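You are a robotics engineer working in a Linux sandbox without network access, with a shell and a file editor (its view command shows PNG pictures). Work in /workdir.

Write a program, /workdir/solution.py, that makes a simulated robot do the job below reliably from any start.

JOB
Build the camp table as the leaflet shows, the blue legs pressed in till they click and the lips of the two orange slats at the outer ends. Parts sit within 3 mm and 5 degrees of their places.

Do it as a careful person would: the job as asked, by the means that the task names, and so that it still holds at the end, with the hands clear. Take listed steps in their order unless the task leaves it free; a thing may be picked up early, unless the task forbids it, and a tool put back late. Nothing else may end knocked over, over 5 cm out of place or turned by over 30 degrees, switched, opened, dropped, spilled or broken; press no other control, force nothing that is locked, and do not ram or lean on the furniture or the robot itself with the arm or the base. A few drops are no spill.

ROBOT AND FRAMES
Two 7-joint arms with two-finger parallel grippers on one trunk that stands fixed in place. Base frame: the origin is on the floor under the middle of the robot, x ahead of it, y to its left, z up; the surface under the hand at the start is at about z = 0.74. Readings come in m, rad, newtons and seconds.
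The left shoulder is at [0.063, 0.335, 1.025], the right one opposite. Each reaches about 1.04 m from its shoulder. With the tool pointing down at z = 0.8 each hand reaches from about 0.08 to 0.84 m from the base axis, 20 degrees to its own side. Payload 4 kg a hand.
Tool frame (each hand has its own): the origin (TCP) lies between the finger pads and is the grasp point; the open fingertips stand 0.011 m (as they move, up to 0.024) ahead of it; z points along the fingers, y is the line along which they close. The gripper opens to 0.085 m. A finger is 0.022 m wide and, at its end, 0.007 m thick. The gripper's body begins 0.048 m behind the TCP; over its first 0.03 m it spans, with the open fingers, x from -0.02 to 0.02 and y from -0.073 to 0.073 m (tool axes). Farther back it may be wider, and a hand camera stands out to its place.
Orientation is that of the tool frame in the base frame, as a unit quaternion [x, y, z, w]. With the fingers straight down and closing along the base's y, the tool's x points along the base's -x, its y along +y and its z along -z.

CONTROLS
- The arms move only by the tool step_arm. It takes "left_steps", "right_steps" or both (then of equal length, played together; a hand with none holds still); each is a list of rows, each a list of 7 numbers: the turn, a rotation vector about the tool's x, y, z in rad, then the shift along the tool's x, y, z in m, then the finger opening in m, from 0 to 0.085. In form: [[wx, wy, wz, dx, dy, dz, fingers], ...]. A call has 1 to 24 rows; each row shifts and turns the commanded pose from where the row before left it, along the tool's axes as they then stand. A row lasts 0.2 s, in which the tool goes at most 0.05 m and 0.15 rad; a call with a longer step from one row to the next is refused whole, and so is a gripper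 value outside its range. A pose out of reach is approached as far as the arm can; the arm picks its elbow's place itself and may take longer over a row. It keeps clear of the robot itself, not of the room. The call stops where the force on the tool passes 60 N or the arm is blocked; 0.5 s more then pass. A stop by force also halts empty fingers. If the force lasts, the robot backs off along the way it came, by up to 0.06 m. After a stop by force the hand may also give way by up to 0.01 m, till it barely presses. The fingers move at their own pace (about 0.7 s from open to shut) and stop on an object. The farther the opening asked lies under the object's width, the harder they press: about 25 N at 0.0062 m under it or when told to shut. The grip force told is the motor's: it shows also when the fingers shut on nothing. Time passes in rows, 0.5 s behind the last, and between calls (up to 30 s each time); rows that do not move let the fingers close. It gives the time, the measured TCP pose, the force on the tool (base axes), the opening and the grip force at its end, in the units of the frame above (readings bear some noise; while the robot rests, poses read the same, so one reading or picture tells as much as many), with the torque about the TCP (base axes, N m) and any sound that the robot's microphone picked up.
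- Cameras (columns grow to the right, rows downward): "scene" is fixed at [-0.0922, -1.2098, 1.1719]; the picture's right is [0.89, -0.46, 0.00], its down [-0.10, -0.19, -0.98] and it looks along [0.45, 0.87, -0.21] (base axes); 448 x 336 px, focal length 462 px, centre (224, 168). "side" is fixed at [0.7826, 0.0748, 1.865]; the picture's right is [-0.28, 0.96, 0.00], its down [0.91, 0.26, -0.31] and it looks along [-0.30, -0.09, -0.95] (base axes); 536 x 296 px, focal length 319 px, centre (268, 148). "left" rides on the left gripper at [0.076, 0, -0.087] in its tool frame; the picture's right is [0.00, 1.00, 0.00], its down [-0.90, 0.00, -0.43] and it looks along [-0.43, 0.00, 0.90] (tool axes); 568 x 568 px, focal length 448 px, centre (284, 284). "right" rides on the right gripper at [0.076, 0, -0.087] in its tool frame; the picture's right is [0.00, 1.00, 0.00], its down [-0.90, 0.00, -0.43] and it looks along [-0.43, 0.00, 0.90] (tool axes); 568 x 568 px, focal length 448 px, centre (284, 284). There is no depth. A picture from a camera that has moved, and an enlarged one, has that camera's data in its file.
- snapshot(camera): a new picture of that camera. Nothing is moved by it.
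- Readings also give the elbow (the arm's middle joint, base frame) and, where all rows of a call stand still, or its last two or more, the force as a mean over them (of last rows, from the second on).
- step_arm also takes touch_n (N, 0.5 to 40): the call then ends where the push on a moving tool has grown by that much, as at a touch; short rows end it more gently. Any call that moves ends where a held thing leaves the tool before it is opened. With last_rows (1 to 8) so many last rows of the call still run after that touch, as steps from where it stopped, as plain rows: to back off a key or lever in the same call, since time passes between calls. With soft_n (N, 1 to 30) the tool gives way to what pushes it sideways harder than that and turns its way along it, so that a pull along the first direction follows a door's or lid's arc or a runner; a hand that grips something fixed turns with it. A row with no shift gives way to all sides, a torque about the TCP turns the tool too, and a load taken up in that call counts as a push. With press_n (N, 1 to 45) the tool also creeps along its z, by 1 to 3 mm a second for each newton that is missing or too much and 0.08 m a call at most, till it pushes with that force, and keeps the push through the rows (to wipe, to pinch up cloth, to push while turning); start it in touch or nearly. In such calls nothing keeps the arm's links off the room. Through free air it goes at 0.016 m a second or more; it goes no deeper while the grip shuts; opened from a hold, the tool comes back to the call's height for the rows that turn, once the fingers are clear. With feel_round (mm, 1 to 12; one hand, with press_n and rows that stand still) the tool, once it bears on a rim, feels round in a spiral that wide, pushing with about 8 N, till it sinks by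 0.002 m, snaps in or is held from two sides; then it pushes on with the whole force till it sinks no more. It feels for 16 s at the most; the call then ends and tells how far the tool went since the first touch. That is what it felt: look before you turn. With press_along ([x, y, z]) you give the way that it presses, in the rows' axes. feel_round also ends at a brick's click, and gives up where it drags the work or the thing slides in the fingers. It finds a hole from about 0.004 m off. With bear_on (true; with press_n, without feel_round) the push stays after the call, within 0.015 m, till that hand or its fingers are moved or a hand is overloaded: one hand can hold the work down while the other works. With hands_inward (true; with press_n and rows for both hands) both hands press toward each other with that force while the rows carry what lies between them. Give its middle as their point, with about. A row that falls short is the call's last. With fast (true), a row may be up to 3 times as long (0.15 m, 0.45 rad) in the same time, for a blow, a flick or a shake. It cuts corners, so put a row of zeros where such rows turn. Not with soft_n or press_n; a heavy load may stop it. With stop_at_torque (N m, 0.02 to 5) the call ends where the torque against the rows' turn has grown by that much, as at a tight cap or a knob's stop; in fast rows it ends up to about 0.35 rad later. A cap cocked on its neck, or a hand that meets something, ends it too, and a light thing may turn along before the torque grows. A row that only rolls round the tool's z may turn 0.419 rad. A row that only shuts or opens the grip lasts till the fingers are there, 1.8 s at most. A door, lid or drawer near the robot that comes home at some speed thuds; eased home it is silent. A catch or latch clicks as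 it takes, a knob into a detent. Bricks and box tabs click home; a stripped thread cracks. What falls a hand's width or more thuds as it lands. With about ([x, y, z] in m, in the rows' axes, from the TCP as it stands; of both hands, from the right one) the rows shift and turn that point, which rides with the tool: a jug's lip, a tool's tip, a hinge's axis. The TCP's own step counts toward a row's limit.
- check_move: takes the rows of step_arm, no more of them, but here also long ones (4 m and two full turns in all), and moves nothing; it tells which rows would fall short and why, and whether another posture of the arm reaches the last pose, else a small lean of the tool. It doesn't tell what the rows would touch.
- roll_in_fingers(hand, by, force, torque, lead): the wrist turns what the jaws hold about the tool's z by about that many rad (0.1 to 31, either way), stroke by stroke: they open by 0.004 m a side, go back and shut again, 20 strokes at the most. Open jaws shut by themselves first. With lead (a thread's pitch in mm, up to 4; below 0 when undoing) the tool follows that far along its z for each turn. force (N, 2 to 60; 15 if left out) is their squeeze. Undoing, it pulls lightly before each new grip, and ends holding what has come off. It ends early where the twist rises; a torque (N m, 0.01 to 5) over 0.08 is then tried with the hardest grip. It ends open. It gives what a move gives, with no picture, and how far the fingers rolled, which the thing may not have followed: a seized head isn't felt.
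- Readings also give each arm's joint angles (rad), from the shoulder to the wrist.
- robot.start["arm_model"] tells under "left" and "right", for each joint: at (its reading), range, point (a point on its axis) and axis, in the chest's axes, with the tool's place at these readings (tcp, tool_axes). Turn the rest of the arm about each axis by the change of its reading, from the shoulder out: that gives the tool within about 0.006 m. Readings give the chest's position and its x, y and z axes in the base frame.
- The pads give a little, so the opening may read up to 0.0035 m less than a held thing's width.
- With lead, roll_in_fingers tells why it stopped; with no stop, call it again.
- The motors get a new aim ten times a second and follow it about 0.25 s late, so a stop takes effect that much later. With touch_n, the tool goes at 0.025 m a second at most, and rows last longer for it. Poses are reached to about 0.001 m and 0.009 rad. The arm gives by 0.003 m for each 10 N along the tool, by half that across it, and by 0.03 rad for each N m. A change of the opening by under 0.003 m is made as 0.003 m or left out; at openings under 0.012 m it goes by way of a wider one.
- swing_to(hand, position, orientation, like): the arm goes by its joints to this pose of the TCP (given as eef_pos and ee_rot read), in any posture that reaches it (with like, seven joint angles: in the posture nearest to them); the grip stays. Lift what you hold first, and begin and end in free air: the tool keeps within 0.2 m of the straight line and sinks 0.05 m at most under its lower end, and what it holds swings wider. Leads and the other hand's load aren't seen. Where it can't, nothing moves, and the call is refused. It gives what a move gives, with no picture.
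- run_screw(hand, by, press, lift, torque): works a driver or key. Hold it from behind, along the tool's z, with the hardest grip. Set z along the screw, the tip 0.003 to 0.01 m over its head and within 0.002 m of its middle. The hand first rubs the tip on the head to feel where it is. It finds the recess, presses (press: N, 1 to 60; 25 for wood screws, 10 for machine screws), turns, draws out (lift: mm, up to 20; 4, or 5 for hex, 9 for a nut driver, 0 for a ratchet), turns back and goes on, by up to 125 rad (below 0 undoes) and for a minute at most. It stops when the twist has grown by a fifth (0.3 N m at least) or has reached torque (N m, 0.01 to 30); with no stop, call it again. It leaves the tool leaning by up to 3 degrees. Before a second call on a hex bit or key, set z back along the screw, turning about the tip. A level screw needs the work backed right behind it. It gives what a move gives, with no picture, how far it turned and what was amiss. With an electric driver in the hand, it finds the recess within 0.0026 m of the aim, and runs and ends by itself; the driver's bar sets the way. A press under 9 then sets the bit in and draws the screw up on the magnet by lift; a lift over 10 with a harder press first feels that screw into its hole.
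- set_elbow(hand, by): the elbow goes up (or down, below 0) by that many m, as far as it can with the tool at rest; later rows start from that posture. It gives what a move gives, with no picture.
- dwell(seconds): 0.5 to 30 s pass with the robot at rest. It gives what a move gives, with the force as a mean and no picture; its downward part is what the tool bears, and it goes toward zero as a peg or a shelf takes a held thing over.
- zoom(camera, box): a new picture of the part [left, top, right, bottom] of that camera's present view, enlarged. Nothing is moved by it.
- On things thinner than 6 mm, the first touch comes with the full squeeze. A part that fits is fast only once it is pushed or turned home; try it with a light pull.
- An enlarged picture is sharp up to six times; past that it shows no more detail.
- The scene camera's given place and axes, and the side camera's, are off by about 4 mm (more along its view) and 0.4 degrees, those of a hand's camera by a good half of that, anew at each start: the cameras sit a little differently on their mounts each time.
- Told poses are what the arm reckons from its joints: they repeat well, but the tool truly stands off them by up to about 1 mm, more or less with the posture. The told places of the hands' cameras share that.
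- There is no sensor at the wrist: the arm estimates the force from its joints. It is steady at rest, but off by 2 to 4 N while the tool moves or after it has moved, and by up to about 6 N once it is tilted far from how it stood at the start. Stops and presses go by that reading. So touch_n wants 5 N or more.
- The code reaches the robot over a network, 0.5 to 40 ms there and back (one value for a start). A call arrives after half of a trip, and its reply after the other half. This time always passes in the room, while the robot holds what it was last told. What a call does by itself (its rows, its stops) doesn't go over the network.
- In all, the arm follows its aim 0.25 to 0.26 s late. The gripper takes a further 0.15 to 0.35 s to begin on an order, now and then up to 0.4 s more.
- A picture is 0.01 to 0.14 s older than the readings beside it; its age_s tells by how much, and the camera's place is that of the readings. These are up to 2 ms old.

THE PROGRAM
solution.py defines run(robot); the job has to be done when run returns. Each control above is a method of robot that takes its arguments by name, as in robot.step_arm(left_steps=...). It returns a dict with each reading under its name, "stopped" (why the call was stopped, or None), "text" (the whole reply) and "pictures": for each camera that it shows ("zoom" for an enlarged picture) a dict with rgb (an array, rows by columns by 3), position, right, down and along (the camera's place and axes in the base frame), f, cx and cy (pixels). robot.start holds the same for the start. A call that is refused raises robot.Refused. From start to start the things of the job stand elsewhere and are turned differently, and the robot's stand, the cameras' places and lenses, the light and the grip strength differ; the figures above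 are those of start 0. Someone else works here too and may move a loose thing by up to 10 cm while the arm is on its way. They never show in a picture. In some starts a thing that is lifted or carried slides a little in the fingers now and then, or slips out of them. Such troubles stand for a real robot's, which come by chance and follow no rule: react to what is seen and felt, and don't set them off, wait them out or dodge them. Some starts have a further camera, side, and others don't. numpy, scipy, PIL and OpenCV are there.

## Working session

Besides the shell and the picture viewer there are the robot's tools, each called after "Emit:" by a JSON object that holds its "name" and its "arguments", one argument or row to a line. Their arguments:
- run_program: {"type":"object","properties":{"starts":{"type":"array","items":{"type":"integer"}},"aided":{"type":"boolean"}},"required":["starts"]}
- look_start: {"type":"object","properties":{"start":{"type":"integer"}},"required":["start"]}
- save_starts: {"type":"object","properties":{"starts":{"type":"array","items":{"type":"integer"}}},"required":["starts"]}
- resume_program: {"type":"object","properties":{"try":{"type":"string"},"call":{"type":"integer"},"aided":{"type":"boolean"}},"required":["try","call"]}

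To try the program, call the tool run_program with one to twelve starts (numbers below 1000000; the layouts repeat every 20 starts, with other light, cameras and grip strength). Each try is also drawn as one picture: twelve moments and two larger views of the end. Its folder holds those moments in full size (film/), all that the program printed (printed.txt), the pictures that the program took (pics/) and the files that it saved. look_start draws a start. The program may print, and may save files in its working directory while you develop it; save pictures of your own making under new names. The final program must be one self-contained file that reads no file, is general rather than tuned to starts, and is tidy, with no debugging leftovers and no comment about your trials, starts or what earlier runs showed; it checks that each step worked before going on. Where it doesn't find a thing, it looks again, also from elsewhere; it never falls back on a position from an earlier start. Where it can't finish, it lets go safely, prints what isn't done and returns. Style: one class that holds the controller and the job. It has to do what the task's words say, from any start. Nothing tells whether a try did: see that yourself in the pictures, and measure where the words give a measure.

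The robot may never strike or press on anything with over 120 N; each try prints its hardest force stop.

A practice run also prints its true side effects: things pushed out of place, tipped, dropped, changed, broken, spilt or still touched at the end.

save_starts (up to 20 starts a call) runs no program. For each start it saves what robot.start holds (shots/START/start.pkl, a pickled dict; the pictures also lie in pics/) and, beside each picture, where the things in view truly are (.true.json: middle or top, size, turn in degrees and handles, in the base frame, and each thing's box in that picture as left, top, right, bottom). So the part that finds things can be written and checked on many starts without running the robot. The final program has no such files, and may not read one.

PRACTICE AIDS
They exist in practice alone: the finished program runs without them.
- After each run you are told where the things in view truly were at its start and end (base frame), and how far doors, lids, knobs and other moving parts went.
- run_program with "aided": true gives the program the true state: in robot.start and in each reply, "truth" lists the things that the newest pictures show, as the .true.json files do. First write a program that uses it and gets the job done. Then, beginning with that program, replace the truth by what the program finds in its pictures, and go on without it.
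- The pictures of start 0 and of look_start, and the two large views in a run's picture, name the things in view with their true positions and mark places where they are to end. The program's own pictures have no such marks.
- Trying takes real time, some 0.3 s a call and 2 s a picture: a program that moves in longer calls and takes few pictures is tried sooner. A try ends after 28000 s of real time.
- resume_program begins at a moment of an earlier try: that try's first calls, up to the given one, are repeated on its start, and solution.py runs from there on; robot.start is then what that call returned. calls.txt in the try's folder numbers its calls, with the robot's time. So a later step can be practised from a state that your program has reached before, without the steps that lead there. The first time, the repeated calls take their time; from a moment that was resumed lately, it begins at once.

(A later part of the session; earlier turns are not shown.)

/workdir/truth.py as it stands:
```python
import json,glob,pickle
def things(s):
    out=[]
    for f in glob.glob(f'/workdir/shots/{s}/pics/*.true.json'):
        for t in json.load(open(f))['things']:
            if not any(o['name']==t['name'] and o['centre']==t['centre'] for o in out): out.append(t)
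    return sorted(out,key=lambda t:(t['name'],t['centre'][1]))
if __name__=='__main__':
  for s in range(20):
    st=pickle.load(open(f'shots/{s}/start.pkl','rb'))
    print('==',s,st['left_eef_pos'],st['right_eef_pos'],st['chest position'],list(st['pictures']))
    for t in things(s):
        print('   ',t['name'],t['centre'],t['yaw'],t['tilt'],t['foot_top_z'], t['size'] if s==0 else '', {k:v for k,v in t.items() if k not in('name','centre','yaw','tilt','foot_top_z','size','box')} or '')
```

```bash
cd /workdir && sed -n 681,993p src/d_builder.py; cat devtail.py; cat mk.sh; cat lg.sh
```

```text
            second = [(strain_there(taker, way), way) for way in taker_ways]
            for way in grasps_of(part):
                cost = strain_there(giver, way) + self.strain_at(giver, part.pose @ way.approach)
                options += [(cost + more, giver, way, taker, other, meeting)
                            for more, other in second if cost + more < np.inf]
        best, pick = None, {}
        for cost, giver, way, taker, other, meeting in sorted(options, key=first):
            if best and cost >= best.cost:
                break
            if id(way) not in pick:
                pick[id(way)] = self.suits(part, way)
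            cost += pick[id(way)]
            if cost < (best.cost if best else np.inf):
                points = apply(other.tool, hand_shape(round(other.opening / MM)).skin)
                giving = body(hand_shape(round(way.opening / MM)), way.tool)
                if (self.clearance(points, [giving]) > 0.018
                        and self.clearance(points, [body(part.shape, np.eye(4))]) > 0.004):
                    best = SimpleNamespace(cost=cost, part=part, hand=giver, way=way,
                                           taker=taker, taker_way=other, meeting=meeting)
        return best

    def hand_over(self, plan):
        giver, part = plan.hand, plan.part
        self.pick_up(plan)
        if not self.held[giver]:
            return
        self.travel(giver, plan.meeting @ inverse(part.grip))
        self.look(giver)
        self.glide(giver, plan.meeting @ inverse(part.grip))
        self.look(giver)
        if self.take(plan.taker, part, plan.taker_way):
            self.let_go(giver, 0.02)
            self.glide(giver, self.aim[giver] @ shift(z=-0.08))
            self.park(giver)

    def fetch(self, kind, goal):
        """Gets a part of that kind into a hand that can bring it to the goal."""
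        for _ in range(6):
            for hand in HANDS:
                if self.held[hand]:
                    right_kind = self.held[hand].kind == kind
                    same = self.best_turn(hand, goal) if right_kind else None
                    if same is not None:
                        return hand, same
                    self.lay_aside(hand, goal if right_kind else None)
            parts = self.loose(kind)
            if not parts:
                raise Setback(f"no loose {kind} is found")
            if kind in SLATS:
                parts = [min(parts, key=lambda p: distance(p.pose, self.site))]
            for cramped in (False, True):
                plans = list(filter(None, (self.plan(part, [goal], cramped) for part in parts)))
                if plans:
                    break
            if plans:
                self.pick_up(min(plans, key=lambda plan: plan.cost))
                continue
            part = min(parts, key=lambda p: distance(p.pose, goal))
            wrong_side_up = kind != "leg" and all((part.pose @ same)[2, 2] < 0.7 for same in alike(kind))
            handover = self.plan_handover(part) if wrong_side_up else None
            if handover:
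                self.hand_over(handover)
            else:
                hand = self.shift_aside(part)
                if self.held[hand]:
                    self.lay_aside(hand, goal)
        raise Setback(f"the {kind} could not be got into a hand")

    # ------------------------------------------------------------ the job

    def track(self, views, carriers):
        """Measures anew all that is built, and then the parts of those slots, which have some play."""
        if not self.locate(self.built(), views, (3, 3, len(self.built()) > 2, 0, 0, 1.2)):
            raise Setback("the frame is no longer where it was")
        for parent in carriers:
            if parent[0] in ("skid", "leg"):
                side = parent[1] if parent[0] == "skid" else parent[1][0]
                keys = [("skid", side), ("leg", (side, 1)), ("leg", (side, -1))]
                group, spread = [self.slots[k] for k in keys if self.slots[k]], (1, 2, 0, 0, 0, 1.2)
            else:
                group, spread = [self.slots[parent]], (0.6, 0.6, 0, 0, 0, 0.3)
            self.locate(group, views, spread)

    def line_up(self, hand, key, same, offset):
        """Brings the held part to its goal plus the offset, measuring both as it goes."""
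        part, shoulder = self.held[hand], self.shoulder[hand]

        def tool_at(lift=0.0):
            return moved(self.goal(key), offset + lift * UP) @ same @ inverse(part.grip)

        stations = [tool_at(0.075)]
        if key[0] == "rail":
            inward = np.sign((self.slots["spine", 0].pose - tool_at())[:3, 3] @ tool_at()[:3, 1])
            pins = [apply(self.slots[leg].pose, 0.09 * UP) for leg in parents(key)]
            stations = [moved(tool_at(), pin - apply(tool_at(), np.array([0.035, -0.05 * inward, 0.11])))
                        for pin in pins]
        views = []
        for station in stations:
            self.travel(hand, within_reach(shoulder, station))
            views.append(self.look(hand))
        self.track(views, parents(key))
        self.travel(hand, tool_at(0.02 if key[0] == "skid" else 0.004))
        self.glide(hand, tool_at(), 0.01)
        for _ in range(4):
            view = self.look(hand)
            self.track(views + [view], parents(key))
            goal = tool_at() @ part.grip
            error = (goal - part.pose)[:3, 3]
            if angle_between(goal, part.pose) > 0.8 * DEG:
                self.move(hand, tool_at(), 0.005)
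            elif (np.abs(error) > (0.4 * MM, 0.4 * MM, MM) if part.kind == "leg" else np.abs(error) > 0.8 * MM).any():
                lead = np.clip((self.aim[hand] - view.tool)[:3, 3], -MM, MM)
                self.move(hand, moved(self.aim[hand], error + lead - (self.aim[hand] - view.tool)[:3, 3]), 0.005)
            else:
                break

    def feed(self, hand, direction, entry, rest):
        """Slides the lined-up part in; if it catches early on, it is wiggled."""
        def lag():
            return (self.aim[hand] - self.tool(hand))[:3, 3] @ direction

        self.move(hand, moved(self.aim[hand], entry * direction), 0.003)
        side = unit(np.cross(direction, (1, 0, 0.01)))
        for radius in (0.0012, 0.0024):
            if lag() > 0.0025:
                circle = [radius * (np.cos(a) * side + np.sin(a) * np.cross(direction, side))
                          for a in np.arange(9) * np.pi / 4]
                self.play({hand: [moved(self.aim[hand], offset) for offset in circle + [np.zeros(3)]]})
        if lag() > 0.0025:
            return False
        self.move(hand, moved(self.aim[hand], rest * direction), 0.004)
        return lag() < 0.005

    def insert(self, hand, key, same):
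        """Lines the held part up and slides it in, trying anew where it catches."""
        kind, part = key[0], self.held[hand]
        direction = -key[1] * self.slots["spine", 0].pose[:3, 0] if kind == "skid" else -UP
        gap, entry, rest = {"skid": (0.028, 0.013, 0.016), "leg": (0.026, 0.012, 0.014),
                            "rail": (0.023, 0.013, 0.010)}.get(kind, (0.018, 0.0102, 0.0))
        for _ in range(3):
            self.line_up(hand, key, same, -gap * direction + MM * UP * (kind == "skid"))
            start = self.aim[hand]
            if self.feed(hand, direction, entry, rest):
                if kind in ("skid", "leg"):
                    return
                self.look(hand)
                offset, angle = misfit(kind, part.pose, moved(self.goal(key), (gap - entry - rest) * UP))
                if angle < 1.6 * DEG and offset[2] < 0.002:
                    return
            self.glide(hand, start, 0.006)
        raise Setback(f"the {kind} does not go in")

    def press_on(self, hand, point, newtons, until_click=False):
        """Presses on a point with the shut fingertips; tells if it clicked."""
        self.opening[hand] = 0.0
        tool = self.upright_at(hand, point + fingertip(0) * UP, heading(self.aim[hand]))
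        self.travel(hand, moved(tool, 0.015 * UP))
        self.set_fingers(hand, 0.0)
        self.move(hand, tool, 0.005, touch_n=8)
        clicked = self.bear_down(hand, newtons, until_click)
        self.relax(hand, UP)
        self.glide(hand, moved(self.aim[hand], 0.03 * UP))
        return clicked

    def upright_at(self, hand, place, yaw):
        """The handiest tool pose at a place, as upright and as near to that yaw as can be."""
        options = [(strain(self.shoulder[hand], tool) + abs(more) / 90 + abs(lean) / 10, tool)
                   for more in range(-180, 180, 30) for lean in (0, -12, 12, 24)
                   for tool in [pointing_down(place, yaw + more * DEG, lean * DEG)]]
        return min(options, key=first)[1]

    def confirm(self, hand, part, key):
        """Looks whether the part that was just let go sits in its place."""
        self.opening[hand] = 0.06
        views = []
        for back in (0.03, 0.08):
            self.travel(hand, within_reach(self.shoulder[hand], self.aim[hand] @ shift(z=-back)))
            views.append(self.look(hand))
        if key[0] != "spine":
            self.track(views, parents(key) * (key[0] != "rail"))
        spread = (1.5, 1.5, 1.5, 1, 1, 0) if part.kind == "leg" else (2, 2, 2.5, 1.5, 2, 1.2)
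        if not (self.locate([part], views, spread) and self.sits(part, key, 4 if key[0] == "spine" else 1)):
            raise Setback(f"the {part.kind} does not sit in its place")
        self.seat(part, key)

    def skids_out(self):
        """How far the worst socket stands off its place on the spine."""
        return max(np.linalg.norm(apply(self.slots["skid", side].pose, socket) - apply(self.goal(("skid", side)), socket))
                   for side in (-1, 1) for socket in np.outer((-1, 1), (SOCKET_AT, 0, 0)))

    def square_up(self):
        """Pushes both skids against the spine's shoulders, one shut hand on each hub."""
        spine = self.slots["spine", 0].pose
        yaw = heading(spine) - np.pi / 2

        def behind_hub(hand, away, lift=0.0):
            place = apply(spine, np.array([away if hand == "left" else -away, 0, fingertip(0) - 0.007 + lift]))
            return pointing_down(place, yaw)

        for hand in HANDS:
            self.opening[hand] = 0.0
            self.travel(hand, behind_hub(hand, 0.143, 0.03))
            self.set_fingers(hand, 0.0)
            self.move(hand, behind_hub(hand, 0.143), 0.01, touch_n=10)
            if distance(self.tool(hand), behind_hub(hand, 0.143)) > 0.004:
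                raise Setback("there is no room behind a skid")
        for stroke in (np.linspace(0.141, 0.1235, 8), np.linspace(0.127, 0.139, 3)):
            self.play({hand: [behind_hub(hand, away) for away in stroke] for hand in HANDS})
        for hand in HANDS:
            self.glide(hand, behind_hub(hand, 0.139, 0.13))
        for side in (-1, 1):
            for key in [("skid", side), ("leg", (side, 1)), ("leg", (side, -1))]:
                if self.slots[key]:
                    self.slots[key].pose = self.goal(key)
        self.make_way_for("left")
        self.opening["left"] = 0.085
        views = []
        for away in (0.06, -0.06):
            self.travel("left", pointing_down(apply(spine, np.array([away, 0.02, 0.19])), yaw))
            views.append(self.look("left"))
        self.track(views, [("skid", -1), ("skid", 1)])

    def clear_site(self):
        """Moves loose rails and skids out of the frame's way."""
        for part in self.loose("rail", "skid"):
            if self.clearance(apply(part.pose, part.shape.skin), [body(SITE, self.site)]) < 0.006:
                hand = self.shift_aside(part)
                self.lay_aside(hand)

    def fill(self, key):
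        """One step of the leaflet: fetches a part, fits it, and checks it."""
        kind = key[0]
        if not any(self.held.values()):
            if kind == "spine":
                self.choose_site()
            if kind in ("spine", "skid"):
                self.clear_site()
            elif kind in ("leg", "rail") and not (self.slots["rail", -1] or self.slots["rail", 1]):
                if self.skids_out() > (0.003 if kind == "leg" else 0.001):
                    self.square_up()
        slat = kind in SLATS
        hand, same = self.fetch(kind, moved(self.goal(key), 0.008 * slat * UP))
        part = self.held[hand]
        self.make_way_for(hand)
        if kind == "spine":
            self.set_down(hand, self.site @ same)
            return self.confirm(hand, part, key)
        self.insert(hand, key, same)
        clicked = False
        if kind in ("leg", "rail"):
            clicked = self.bear_down(hand, 30 if kind == "leg" else 10, kind == "leg")
        if not slat:
            self.relax(hand, self.goal(key)[:3, 1 if kind == "skid" else 2])
        part.pose = self.goal(key) @ same
        self.let_go(hand)
        if slat:
            self.press_on(hand, apply(self.goal(key), 0.006 * UP), 10)
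        elif kind == "leg" and not clicked:
            self.press_on(hand, apply(self.goal(key), 0.097 * UP), 38, True)
        self.confirm(hand, part, key)

    def withdraw(self):
        """Raises both hands off whatever they touch."""
        for hand in HANDS:
            self.aim[hand] = self.tool(hand)
            if self.aim[hand][2, 3] < self.table + 0.2:
                self.move(hand, within_reach(self.shoulder[hand], moved(self.aim[hand], 0.05 * UP)), 0.015)

    def empty_hands(self):
        for hand in HANDS:
            if self.held[hand]:
                self.lay_aside(hand)

    def open_slots(self):
        return [key for key, part in self.slots.items() if not part]

    def work(self):
        """Builds on from whatever state the scene is in, and checks the result."""
        if self.explored:
            self.withdraw()
            self.review()
            self.empty_hands()
        else:
            for hand in HANDS[::-1]:
                self.unwind(hand)
            self.explore()
        while self.open_slots():
            self.fill(self.open_slots()[0])
        self.review()
        if self.open_slots():
            raise Setback("the finished table is not as it should be")

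    def succeeds(self, action):
        try:
            action()
            return True
        except (Setback, self.robot.Refused) as trouble:
            print("setback:", trouble)
            return False

    def build(self):
        done = any(self.succeeds(self.work) for _ in range(self.MOST_TRIES))
        if not done:
            self.succeeds(self.withdraw)
            self.succeeds(self.empty_hands)
        for hand in HANDS:
            self.succeeds(lambda: self.park(hand))
        left = sorted({kind for kind, _ in self.open_slots()})
        print("the table is built" if done else f"not done: {', '.join(left) or 'the last check'}")


def run(robot):
    TableBuilder(robot).build()


# ---- dev only
import pickle, time, traceback
np.set_printoptions(suppress=True, linewidth=250, precision=1)
DEV = SimpleNamespace(n=0, depth=0, file=None, rec=[], t0=time.time(), b=None)
def log(*a):
    print('%4d %s' % (DEV.n, ' ' * DEV.depth), *a, file=DEV.file, flush=True)
def ps(p):
    r = Rotation.from_matrix(p[:3, :3]).as_euler('xyz', degrees=True)
    return '[%.1f %.1f %.1f|%.1f %.1f %.1f]' % (*p[:3, 3] * 1000, *r)
def brief(x):
    if isinstance(x, np.ndarray): return ps(x) if x.shape == (4, 4) else str(x * 1000)
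    if isinstance(x, SimpleNamespace):
        if hasattr(x, 'kind'): return x.kind + ps(x.pose)
        if hasattr(x, 'way'): return 'plan(%s %.1f %s)' % (x.hand, x.cost, brief(x.way))
        if hasattr(x, 'opening'): return 'way' + ps(x.tool) + '%.0f' % (x.opening * 1000)
        return '.'
    if isinstance(x, (list, tuple)):
        return '%d items' % len(x) if isinstance(x, list) else '(' + ','.join(map(brief, x)) + ')'
    return '%.4g' % x if isinstance(x, float) else str(x)
class Rec:
    def __init__(s, r):
        s.r = r; s.start = r.start; s.Refused = r.Refused
        DEV.rec.append(('start', {}, {k: v for k, v in r.start.items() if k != 'pictures'}))
    def __getattr__(s, name):
        def f(**k):
            try: r = getattr(s.r, name)(**k)
            except s.Refused as e:
                DEV.rec.append((name, k, str(e))); log('REFUSED', name, e); raise
            DEV.n += 1
            DEV.rec.append((name, k, {a: v for a, v in r.items() if a != 'pictures'}))
            if name != 'snapshot':
                for h in HANDS:
                    if h + '_steps' in k or k.get('hand') == h:
                        p = shift(*r[h + '_eef_pos']); p[:3, :3] = Rotation.from_quat(r[h + '_ee_rot']).as_matrix()
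                        log('>', h[0], len(k.get(h + '_steps', [])), ps(p), 'F', np.array(r[h + '_contact_force']), 'w %.1f' % (r[h + '_opening'] * 1000), 'q7 %.2f' % r[h + '_joint angles'][6], r['stopped'] or '', r.get('heard') or '')
            else: log('> pic', k['camera'])
            return r
        return f
def traced(name):
    m = getattr(TableBuilder, name)
    def f(self, *a, **k):
        log(name, *map(brief, a), '' if name != 'fill' else 't=%.0f clock=%.0f' % (time.time() - DEV.t0, self.reading['clock'])); DEV.depth += 1
        try: r = m(self, *a, **k)
        except Setback as e:
            log('SETBACK', e) if not hasattr(e, 'told') else None; e.told = 1; raise
        finally: DEV.depth -= 1
        if r is not None and not isinstance(r, list): log(name, '=', brief(r))
        if name in ('explore', 'review'):
            for p in self.parts: log('   ', brief(p), [k for k, v in self.slots.items() if v is p] or '')
            log('    mat', ps(self.mat.pose), [ps(f.pose) for f in self.fixtures if f.shape is LEAFLET])
        return r
    setattr(TableBuilder, name, f)
for _n in 'explore review fill take set_down lay_aside shift_aside hand_over insert line_up feed bear_down press_on confirm square_up let_go withdraw'.split():
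    if hasattr(TableBuilder, _n): traced(_n)
_measure = TableBuilder.measure
def measure_(self, things, views, spread, *a, **k):
    r = _measure(self, things, views, spread, *a, **k)
    d = (r.poses[0] - things[0].pose)[:3, 3] * 1000
    log('fit', things[0].kind + ('+%d' % (len(things) - 1) if len(things) > 1 else ''), 'v%d' % len(views), ps(r.poses[0]), 'd', d, '%.1f' % np.degrees(angle_between(r.poses[0], things[0].pose)), 'n%d s%.2f' % (r.count, r.share), '' if r.good else 'BAD')
    if hasattr(DEV, 'hook'): DEV.hook(self, things, views, r)
    return r
TableBuilder.measure = measure_
def run(robot, name='log.txt'):
    DEV.file = open(name, 'w')
    try:
        DEV.b = TableBuilder(Rec(robot)); DEV.b.build()
    except Exception:
        log(traceback.format_exc()); print(traceback.format_exc()[-600:])
    finally:
        log('END t=%.0f' % (time.time() - DEV.t0))
        if name == 'log.txt': pickle.dump(DEV.rec, open('rec.pkl', 'wb'))
#!/bin/bash
cd /workdir; cat src/*.py devtail.py > solution.py; [ -n "$1" ] && echo "$1" >> solution.py; python -c "import solution"
#!/bin/bash
# lg.sh RUN from to [grep -v pattern]
d=$(ls -d /workdir/runs/*$1* | tail -1); awk -v a=$2 -v b=$3 '$1+0>=a && $1+0<=b' $d/log.txt | grep -v '> pic' | grep -vE "${4:-zzzz}" | sed -E 's/ +/ /g; s/\[ /[/g; s/-0\.0([] |])/0\1/g; s/\.0([] |])/\1/g' | cut -c1-170
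```

```bash
cd /workdir; ls runs | tail -12; ls runs/016_start61* ; cat dry.py | head -120; cat tmp/sw.py; cat tmp/sub.py
```

```text
012_start60
013_start60
014_start60
014_start65
015_start60
015_start65
016_start61
016_start62
016_start64
016_start66
016_start67
016_start68
calls.txt
film
film.png
log.txt
pics
printed.txt
rec.pkl
solution.py
"""dry.py layouts: kinematic dry run without vision, to check the planning"""
import sys,pickle
sys.path.insert(0,'/workdir')
from vt import *
exec(open('/workdir/devtail.py').read())
LEAF=pickle.load(open('/workdir/tmp/leaf.pkl','rb'))
class Dry:
    class Refused(Exception): pass
    def __init__(s,L):
        s.start=pickle.load(open('/workdir/shots/%d/start.pkl'%L,'rb')); s.r={k:v for k,v in s.start.items() if k!='pictures'}; s.width=dict.fromkeys(HANDS,0.); s.P={}; s.bad=[]
        for h in HANDS: s.put(h,pointing_down((.4,.3 if h=='left' else -.3,1.1),0))
    def put(s,h,p):
        s.P[h]=p; s.r[h+'_eef_pos']=p[:3,3].tolist(); s.r[h+'_ee_rot']=Rotation.from_matrix(p[:3,:3]).as_quat().tolist()
    def swing_to(s,hand,position,orientation,like):
        p=shift(*position); p[:3,:3]=Rotation.from_quat(orientation).as_matrix(); s.put(hand,p); return dict(s.r,stopped=None)
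    def step_arm(s,**k):
        b=DEV.b
        for h in HANDS:
            rows=k.get(h+'_steps',[]); assert len(rows)<=24
            for r in rows:
                assert np.linalg.norm(r[:3])<=.15 and np.linalg.norm(r[3:6])<=.05,r
                p=s.P[h]@nudge([*r[3:6],*r[:3]]); s.put(h,p); s.r[h+'_opening']=max(r[6],s.width[h] if r[6]==0 else 0)
                if strain(b.shoulder[h],p)==np.inf: s.bad.append(DEV.n+1); log('INF',h,ps(p),'span %.3f'%np.linalg.norm(wrist(p)-b.shoulder[h]))
                c=b.clearance(apply(p,hand_shape(round(s.r[h+'_opening']*1000)).skin),[t for t in b.obstacles(h) if t is not s.target])
                if c<-0.0005: s.bad.append(-DEV.n-1); log('HIT',h,ps(p),c)
            s.r['clock']+=.2*len(rows)+.5*bool(rows)
        return dict(s.r,stopped=None,heard='snap')
def dry(L):
    R=Dry(L); R.target=None; T=TableBuilder
    def explore(b):
        b.table=.74; b.parts=true_parts('start%d'%L); m,b.fixtures=LEAF[L]; b.fixtures=[body(LEAFLET,b.fixtures)]
        b.mat=body(make_shape([block(166,440,(-15,0))],spacing=1),m); rel=b.relief([])
        for p in b.parts:
            if p.kind=='orange' and p.pose[1,1]>0: p.pose=p.pose@HALF_TURN
            if p.kind in('skid','rail') and p.tilt>0: p.pose=b.resting(p.kind,level(p.pose),turn('x',np.pi/2*(p.tilt>45)),rel)
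            if p.kind in('leg','bamboo','orange'): b.fixtures.append(body(CUP if p.kind=='leg' else RACK,shift(*p.pose[:2,3],.755)@turn('z',heading(m))))
        b.choose_site(); b.explored=True
    def look(b,h):
        p=b.held[h]
        if p: p.pose=b.tool(h)@p.grip
        return SimpleNamespace(tool=b.tool(h))
    T.explore=explore; T.look=look; T.review=lambda b:None
    T.measure=lambda b,things,*a,**k: SimpleNamespace(poses=[t.pose for t in things],good=True,evidence=1,count=500,share=.6)
    if not hasattr(T,'_take'): T._take=T.take; T._letgo=T.let_go; T._press=T.press_on
    def take(b,h,p,w): R.width[h]=w.width; R.target=p; return T._take(b,h,p,w)
    def let_go(b,h,*a): R.width[h]=0; return T._letgo(b,h,*a)
    T.bear_down=lambda *a:True; T.take=take; T.let_go=let_go; T.MOST_TRIES=1
    DEV.n=0; DEV.depth=0; DEV.t0=t=time.time(); print(L,end=' '); run(R,'/workdir/tmp/dry%d.txt'%L); print('   calls',DEV.n,'clock %.0f'%R.r['clock'],'t %.0f'%(time.time()-t),'bad',sorted(set(R.bad)))
for L in sys.argv[1:] or range(20): dry(int(L))
import pickle,sys,numpy as np
sys.path.insert(0,'/workdir')
import solution as S
from scipy.spatial.transform import Rotation as R
for run in sys.argv[1:]:
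    r=pickle.load(open(f'/workdir/runs/{run}/rec.pkl','rb'))
    for h,sy in (('left',1),('right',-1)):
        out=[]
        for i,(n,k,d) in enumerate(r):
            if isinstance(d,dict) and (h+'_steps' in k or k.get('hand')==h):
                t=np.eye(4);t[:3,3]=d[h+'_eef_pos'];t[:3,:3]=R.from_quat(d[h+'_ee_rot']).as_matrix()
                sh=np.array([.063,sy*.335,1.025]);w=S.wrist(t)-sh;o=S.unit(w);e=np.array(d[h+'_elbow'])-sh;e-=(e@o)*o
                u=S.unit(S.UP-o[2]*o);sw=np.degrees(np.arctan2(e@np.cross(u,o)*sy,e@u))
                if len(k.get(h+'_steps',[]))>9 or n!='step_arm': out.append('%d:%.0f'%(i,sw))
        print(run,h,' '.join(out))
def sub(f,a,b,n=1):
    s=open(f).read(); assert s.count(a)>=1,(f,a[:80]); s=s.replace(a,b) if n==0 else s.replace(a,b,n); open(f,'w').write(s)
V='/workdir/src/b_vision.py'; B='/workdir/src/d_builder.py'; G='/workdir/src/a_geometry.py'; C='/workdir/src/c_plan.py'
```

View /workdir/start0/pics/000_side.png

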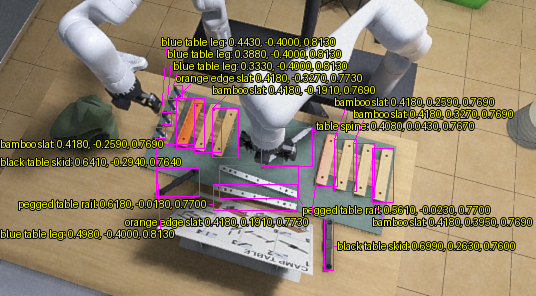

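View /workdir/runs/016_start61/film.png

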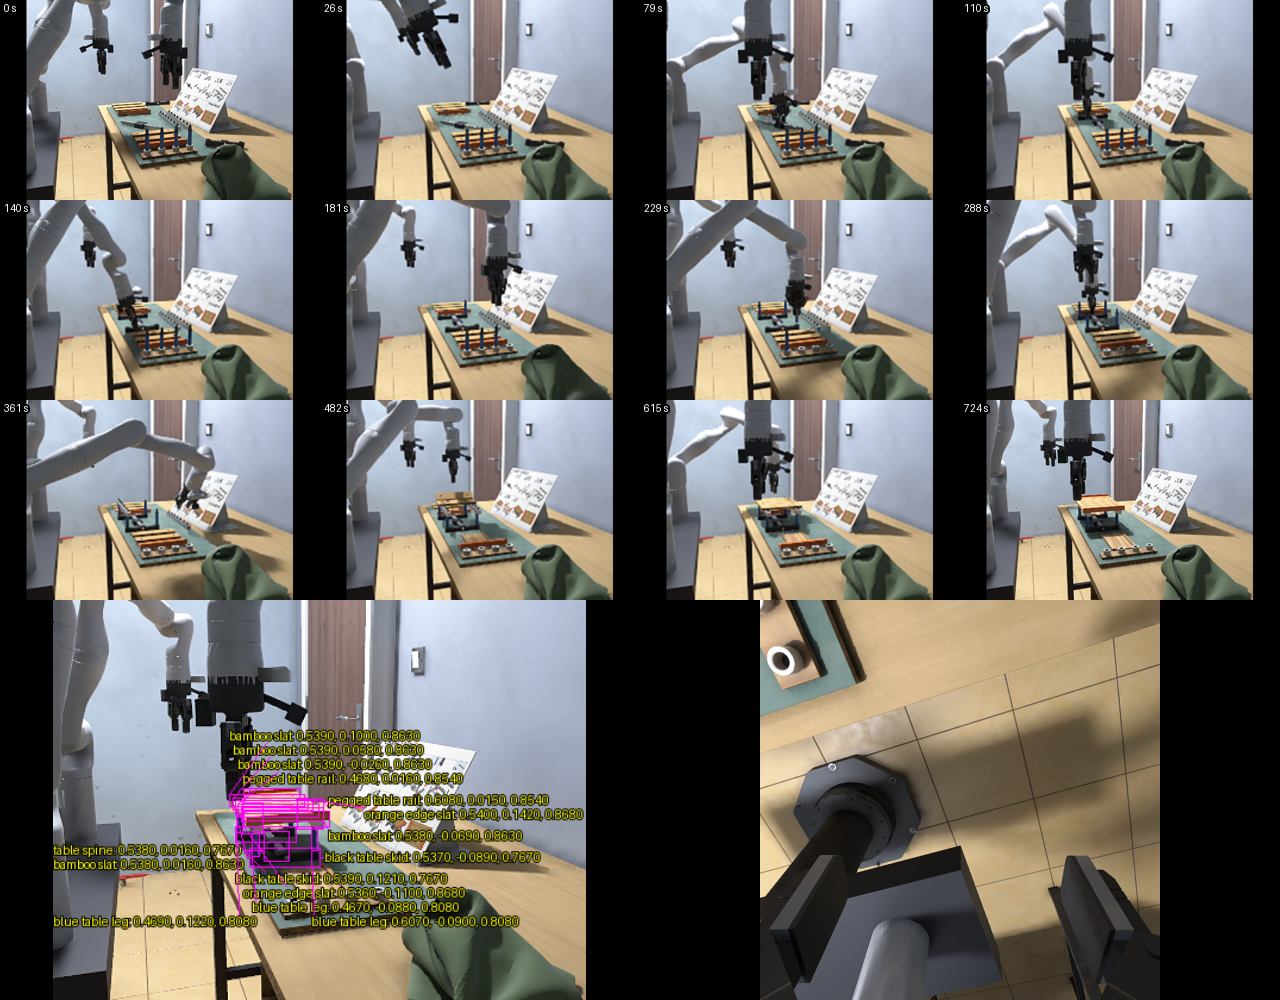

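```bash
cd /workdir && ./lg.sh 016_start61 0 2000 'fit|> [lr] |^ *[0-9]+ (orange|bamboo|rail|leg|skid|spine|mat)' | grep -E 'fill|SETBACK|review|explore|END' | head -60; tail -3 runs/016_start61/calls.txt; cat replay.py; cat ov.py; cat vt.py
```

```text
 2 explore 
 23 fill (spine,0) t=167 clock=38
 41 fill (skid,1) t=183 clock=88
 63 fill (skid,-1) t=199 clock=113
 90 fill (leg,(1,1)) t=220 clock=144
 122 fill (leg,(1,-1)) t=246 clock=177
 153 fill (leg,(-1,1)) t=269 clock=211
 185 fill (leg,(-1,-1)) t=293 clock=245
 217 fill (rail,-1) t=317 clock=280
 261 fill (rail,1) t=364 clock=351
 292 fill (bamboo,0) t=396 clock=390
 324 fill (bamboo,1) t=423 clock=425
 356 fill (bamboo,2) t=453 clock=462
 366 SETBACK the bamboo left the right hand
 366 review 
 387 fill (bamboo,2) t=501 clock=506
 418 fill (bamboo,-1) t=533 clock=548
 447 fill (bamboo,-2) t=557 clock=579
 476 fill (orange,3) t=581 clock=611
 508 fill (orange,-3) t=614 clock=651
 543 review 
 567 END t=661
565 717.7 s snapshot
566 723.4 s step_arm
567 724.3 s step_arm
"""replay.py RUN upto [from] : replays a recorded run offline; draws overlays of fits in calls from..upto"""
import sys,pickle,glob
sys.path.insert(0,'/workdir')
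from vt import *
exec(open('/workdir/devtail.py').read())
class Done(BaseException): pass
class Mock:
    class Refused(Exception): pass
    def __init__(s,d,upto):
        s.d=d; s.rec=pickle.load(open(d+'/rec.pkl','rb')); s.start=s.rec[0][2]; s.i=0; s.n=0; s.upto=upto
        s.files=sorted([f for f in glob.glob(d+'/pics/*.png') if '/000_' not in f],key=lambda f:int(f.split('/')[-1].split('_')[0]))
    def __getattr__(s,name):
        def f(**k):
            s.i+=1
            if s.n>=s.upto or s.i>=len(s.rec): raise Done
            nm,kk,r=s.rec[s.i]
            if nm!=name: print('diverged at',s.n,nm,name); raise Done
            if isinstance(r,str): raise s.Refused(r)
            s.n+=1; r=dict(r)
            if name=='snapshot': r['pictures']={k['camera']:load(s.files.pop(0))}
            return r
        return f
def rundir(x): return sorted(glob.glob('/workdir/runs/*%s*'%x))[-1]
def replay(d,upto,hook=None):
    if hook: DEV.hook=hook
    try: run(Mock(rundir(d),upto),'/workdir/tmp/replay.txt')
    except Done: pass
    return DEV.b
"""ov.py RUN call call ...: overlays of the last fits made at these calls"""
import sys
from replay import *
calls=[int(a) for a in sys.argv[2:]]; S={}
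def hook(b,things,views,r):
    if DEV.n in calls:
        S.setdefault(DEV.n,(views[-1],{}))[1].update({id(t):(body(t.shape,p),r.good) for t,p in zip(things,r.poses)})
b=replay(sys.argv[1],max(calls),hook); ims=[]
for n,(v,D) in S.items():
    im=None; bs=[x for x,_ in D.values()]; cover=v.cover; v.cover=cover[:1]
    for x,g in D.values(): im=draw(v,[x],[o for o in bs if o is not x],scale=1.35,im=im,col=(255,0,0) if g else (255,0,255))
    cv2.putText(im,str(n),(5,20),0,.7,(255,255,0),2); ims.append(im)
save(ims,cols=2)
import sys,glob,json,time,types,numpy as np,cv2
from dev import load,save
from truth import things
src=''.join(open(f).read() for f in sorted(glob.glob('/workdir/src/*.py')))
exec(compile(src,'sol','exec'),globals())
np.set_printoptions(suppress=True,linewidth=200,precision=3)
MOUNT=np.eye(4); MOUNT[:3,3]=[.076,0,-.087]
def draw(view,bodies,others=(),scale=1,crop=None,col=(255,0,0),im=None,gamma=.7):
    if im is None: im=cv2.resize((255*(view.rgb/255)**gamma).astype('uint8'),None,fx=scale,fy=scale,interpolation=cv2.INTER_CUBIC)
    for b in bodies:
        t=outline(view,[b],[o for o in list(bodies)+list(others) if o is not b],b.pose)
        for u in t.pixels:
            x,y=np.round((u+.5)*scale-.5).astype(int); im[y:y+(2 if scale>1 else 1),x:x+(2 if scale>1 else 1)]=col
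    return im
a_=np.arcsin(.430); MOUNT[:3,:3]=np.array([[0,1,0],[-np.cos(a_),0,-np.sin(a_)],[-np.sin(a_),0,np.cos(a_)]]).T
def view_of(f,w=85,mount=None):
    p=load(f); tool=camera_pose(p)@inverse(MOUNT)
    v=make_view(p,tool@(MOUNT if mount is None else mount),[body(fingers_shape(w),tool)]); v.tool=tool; v.pic=p; return v
def mask_of(v):
    u=np.stack(np.meshgrid(np.arange(0,568,2),np.arange(0,568,2)),-1).reshape(-1,2)
    d=np.c_[(u-v.centre)/v.f,np.ones(len(u))]@v.pose[:3,:3].T
    return cv2.resize(hidden(v.eye+d,v.eye,solids_of(v.cover)).reshape(284,284).astype('uint8'),(568,568),interpolation=0)
def survey(d):
    fs=[f for f in sorted(glob.glob(f'/workdir/runs/{d}/pics/*.png')) if f.endswith(('left.png','right.png')) and '/000_' not in f]
    out=[]
    for h in HANDS:
        F=[f for f in fs if f.endswith(h+'.png')]; V=[view_of(f) for f in F]; W=[]
        for v in V:
            u=types.SimpleNamespace(**v.__dict__); u.pose=MOUNT; u.eye=MOUNT[:3,3]; u.cover=[]; W.append(u)
        r=fit([body(pads_shape(85.1),np.eye(4))],W,[1.5,1.5,2.5,.25,.25,.25],MOUNT)
        M=inverse(r.motion)@MOUNT
        out+=[view_of(f,85,M) for f in F]
    return out
RUNS=['005_start%d'%s for s in(20,21,24,27,28,29)]+['010_start%d'%s for s in(42,43,45,50,53,57,58,59)]
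def true_parts(d):
    out=[]
    for t in things(int(d.split('start')[1])%20):
        k=[k for k in SHAPES if k in t['name']][0]
        yaw=t['yaw']+(90 if k in('skid','bamboo','orange') else 0); c=np.array(t['centre'])
        if t['tilt']<45: c[2]-={'rail':.006,'orange':.0045,'leg':.0485}.get(k,0)
        out.append(SimpleNamespace(kind=k,shape=SHAPES[k],pose=shift(*c)@turn('z',yaw*DEG),tilt=t['tilt']))
    return out
```

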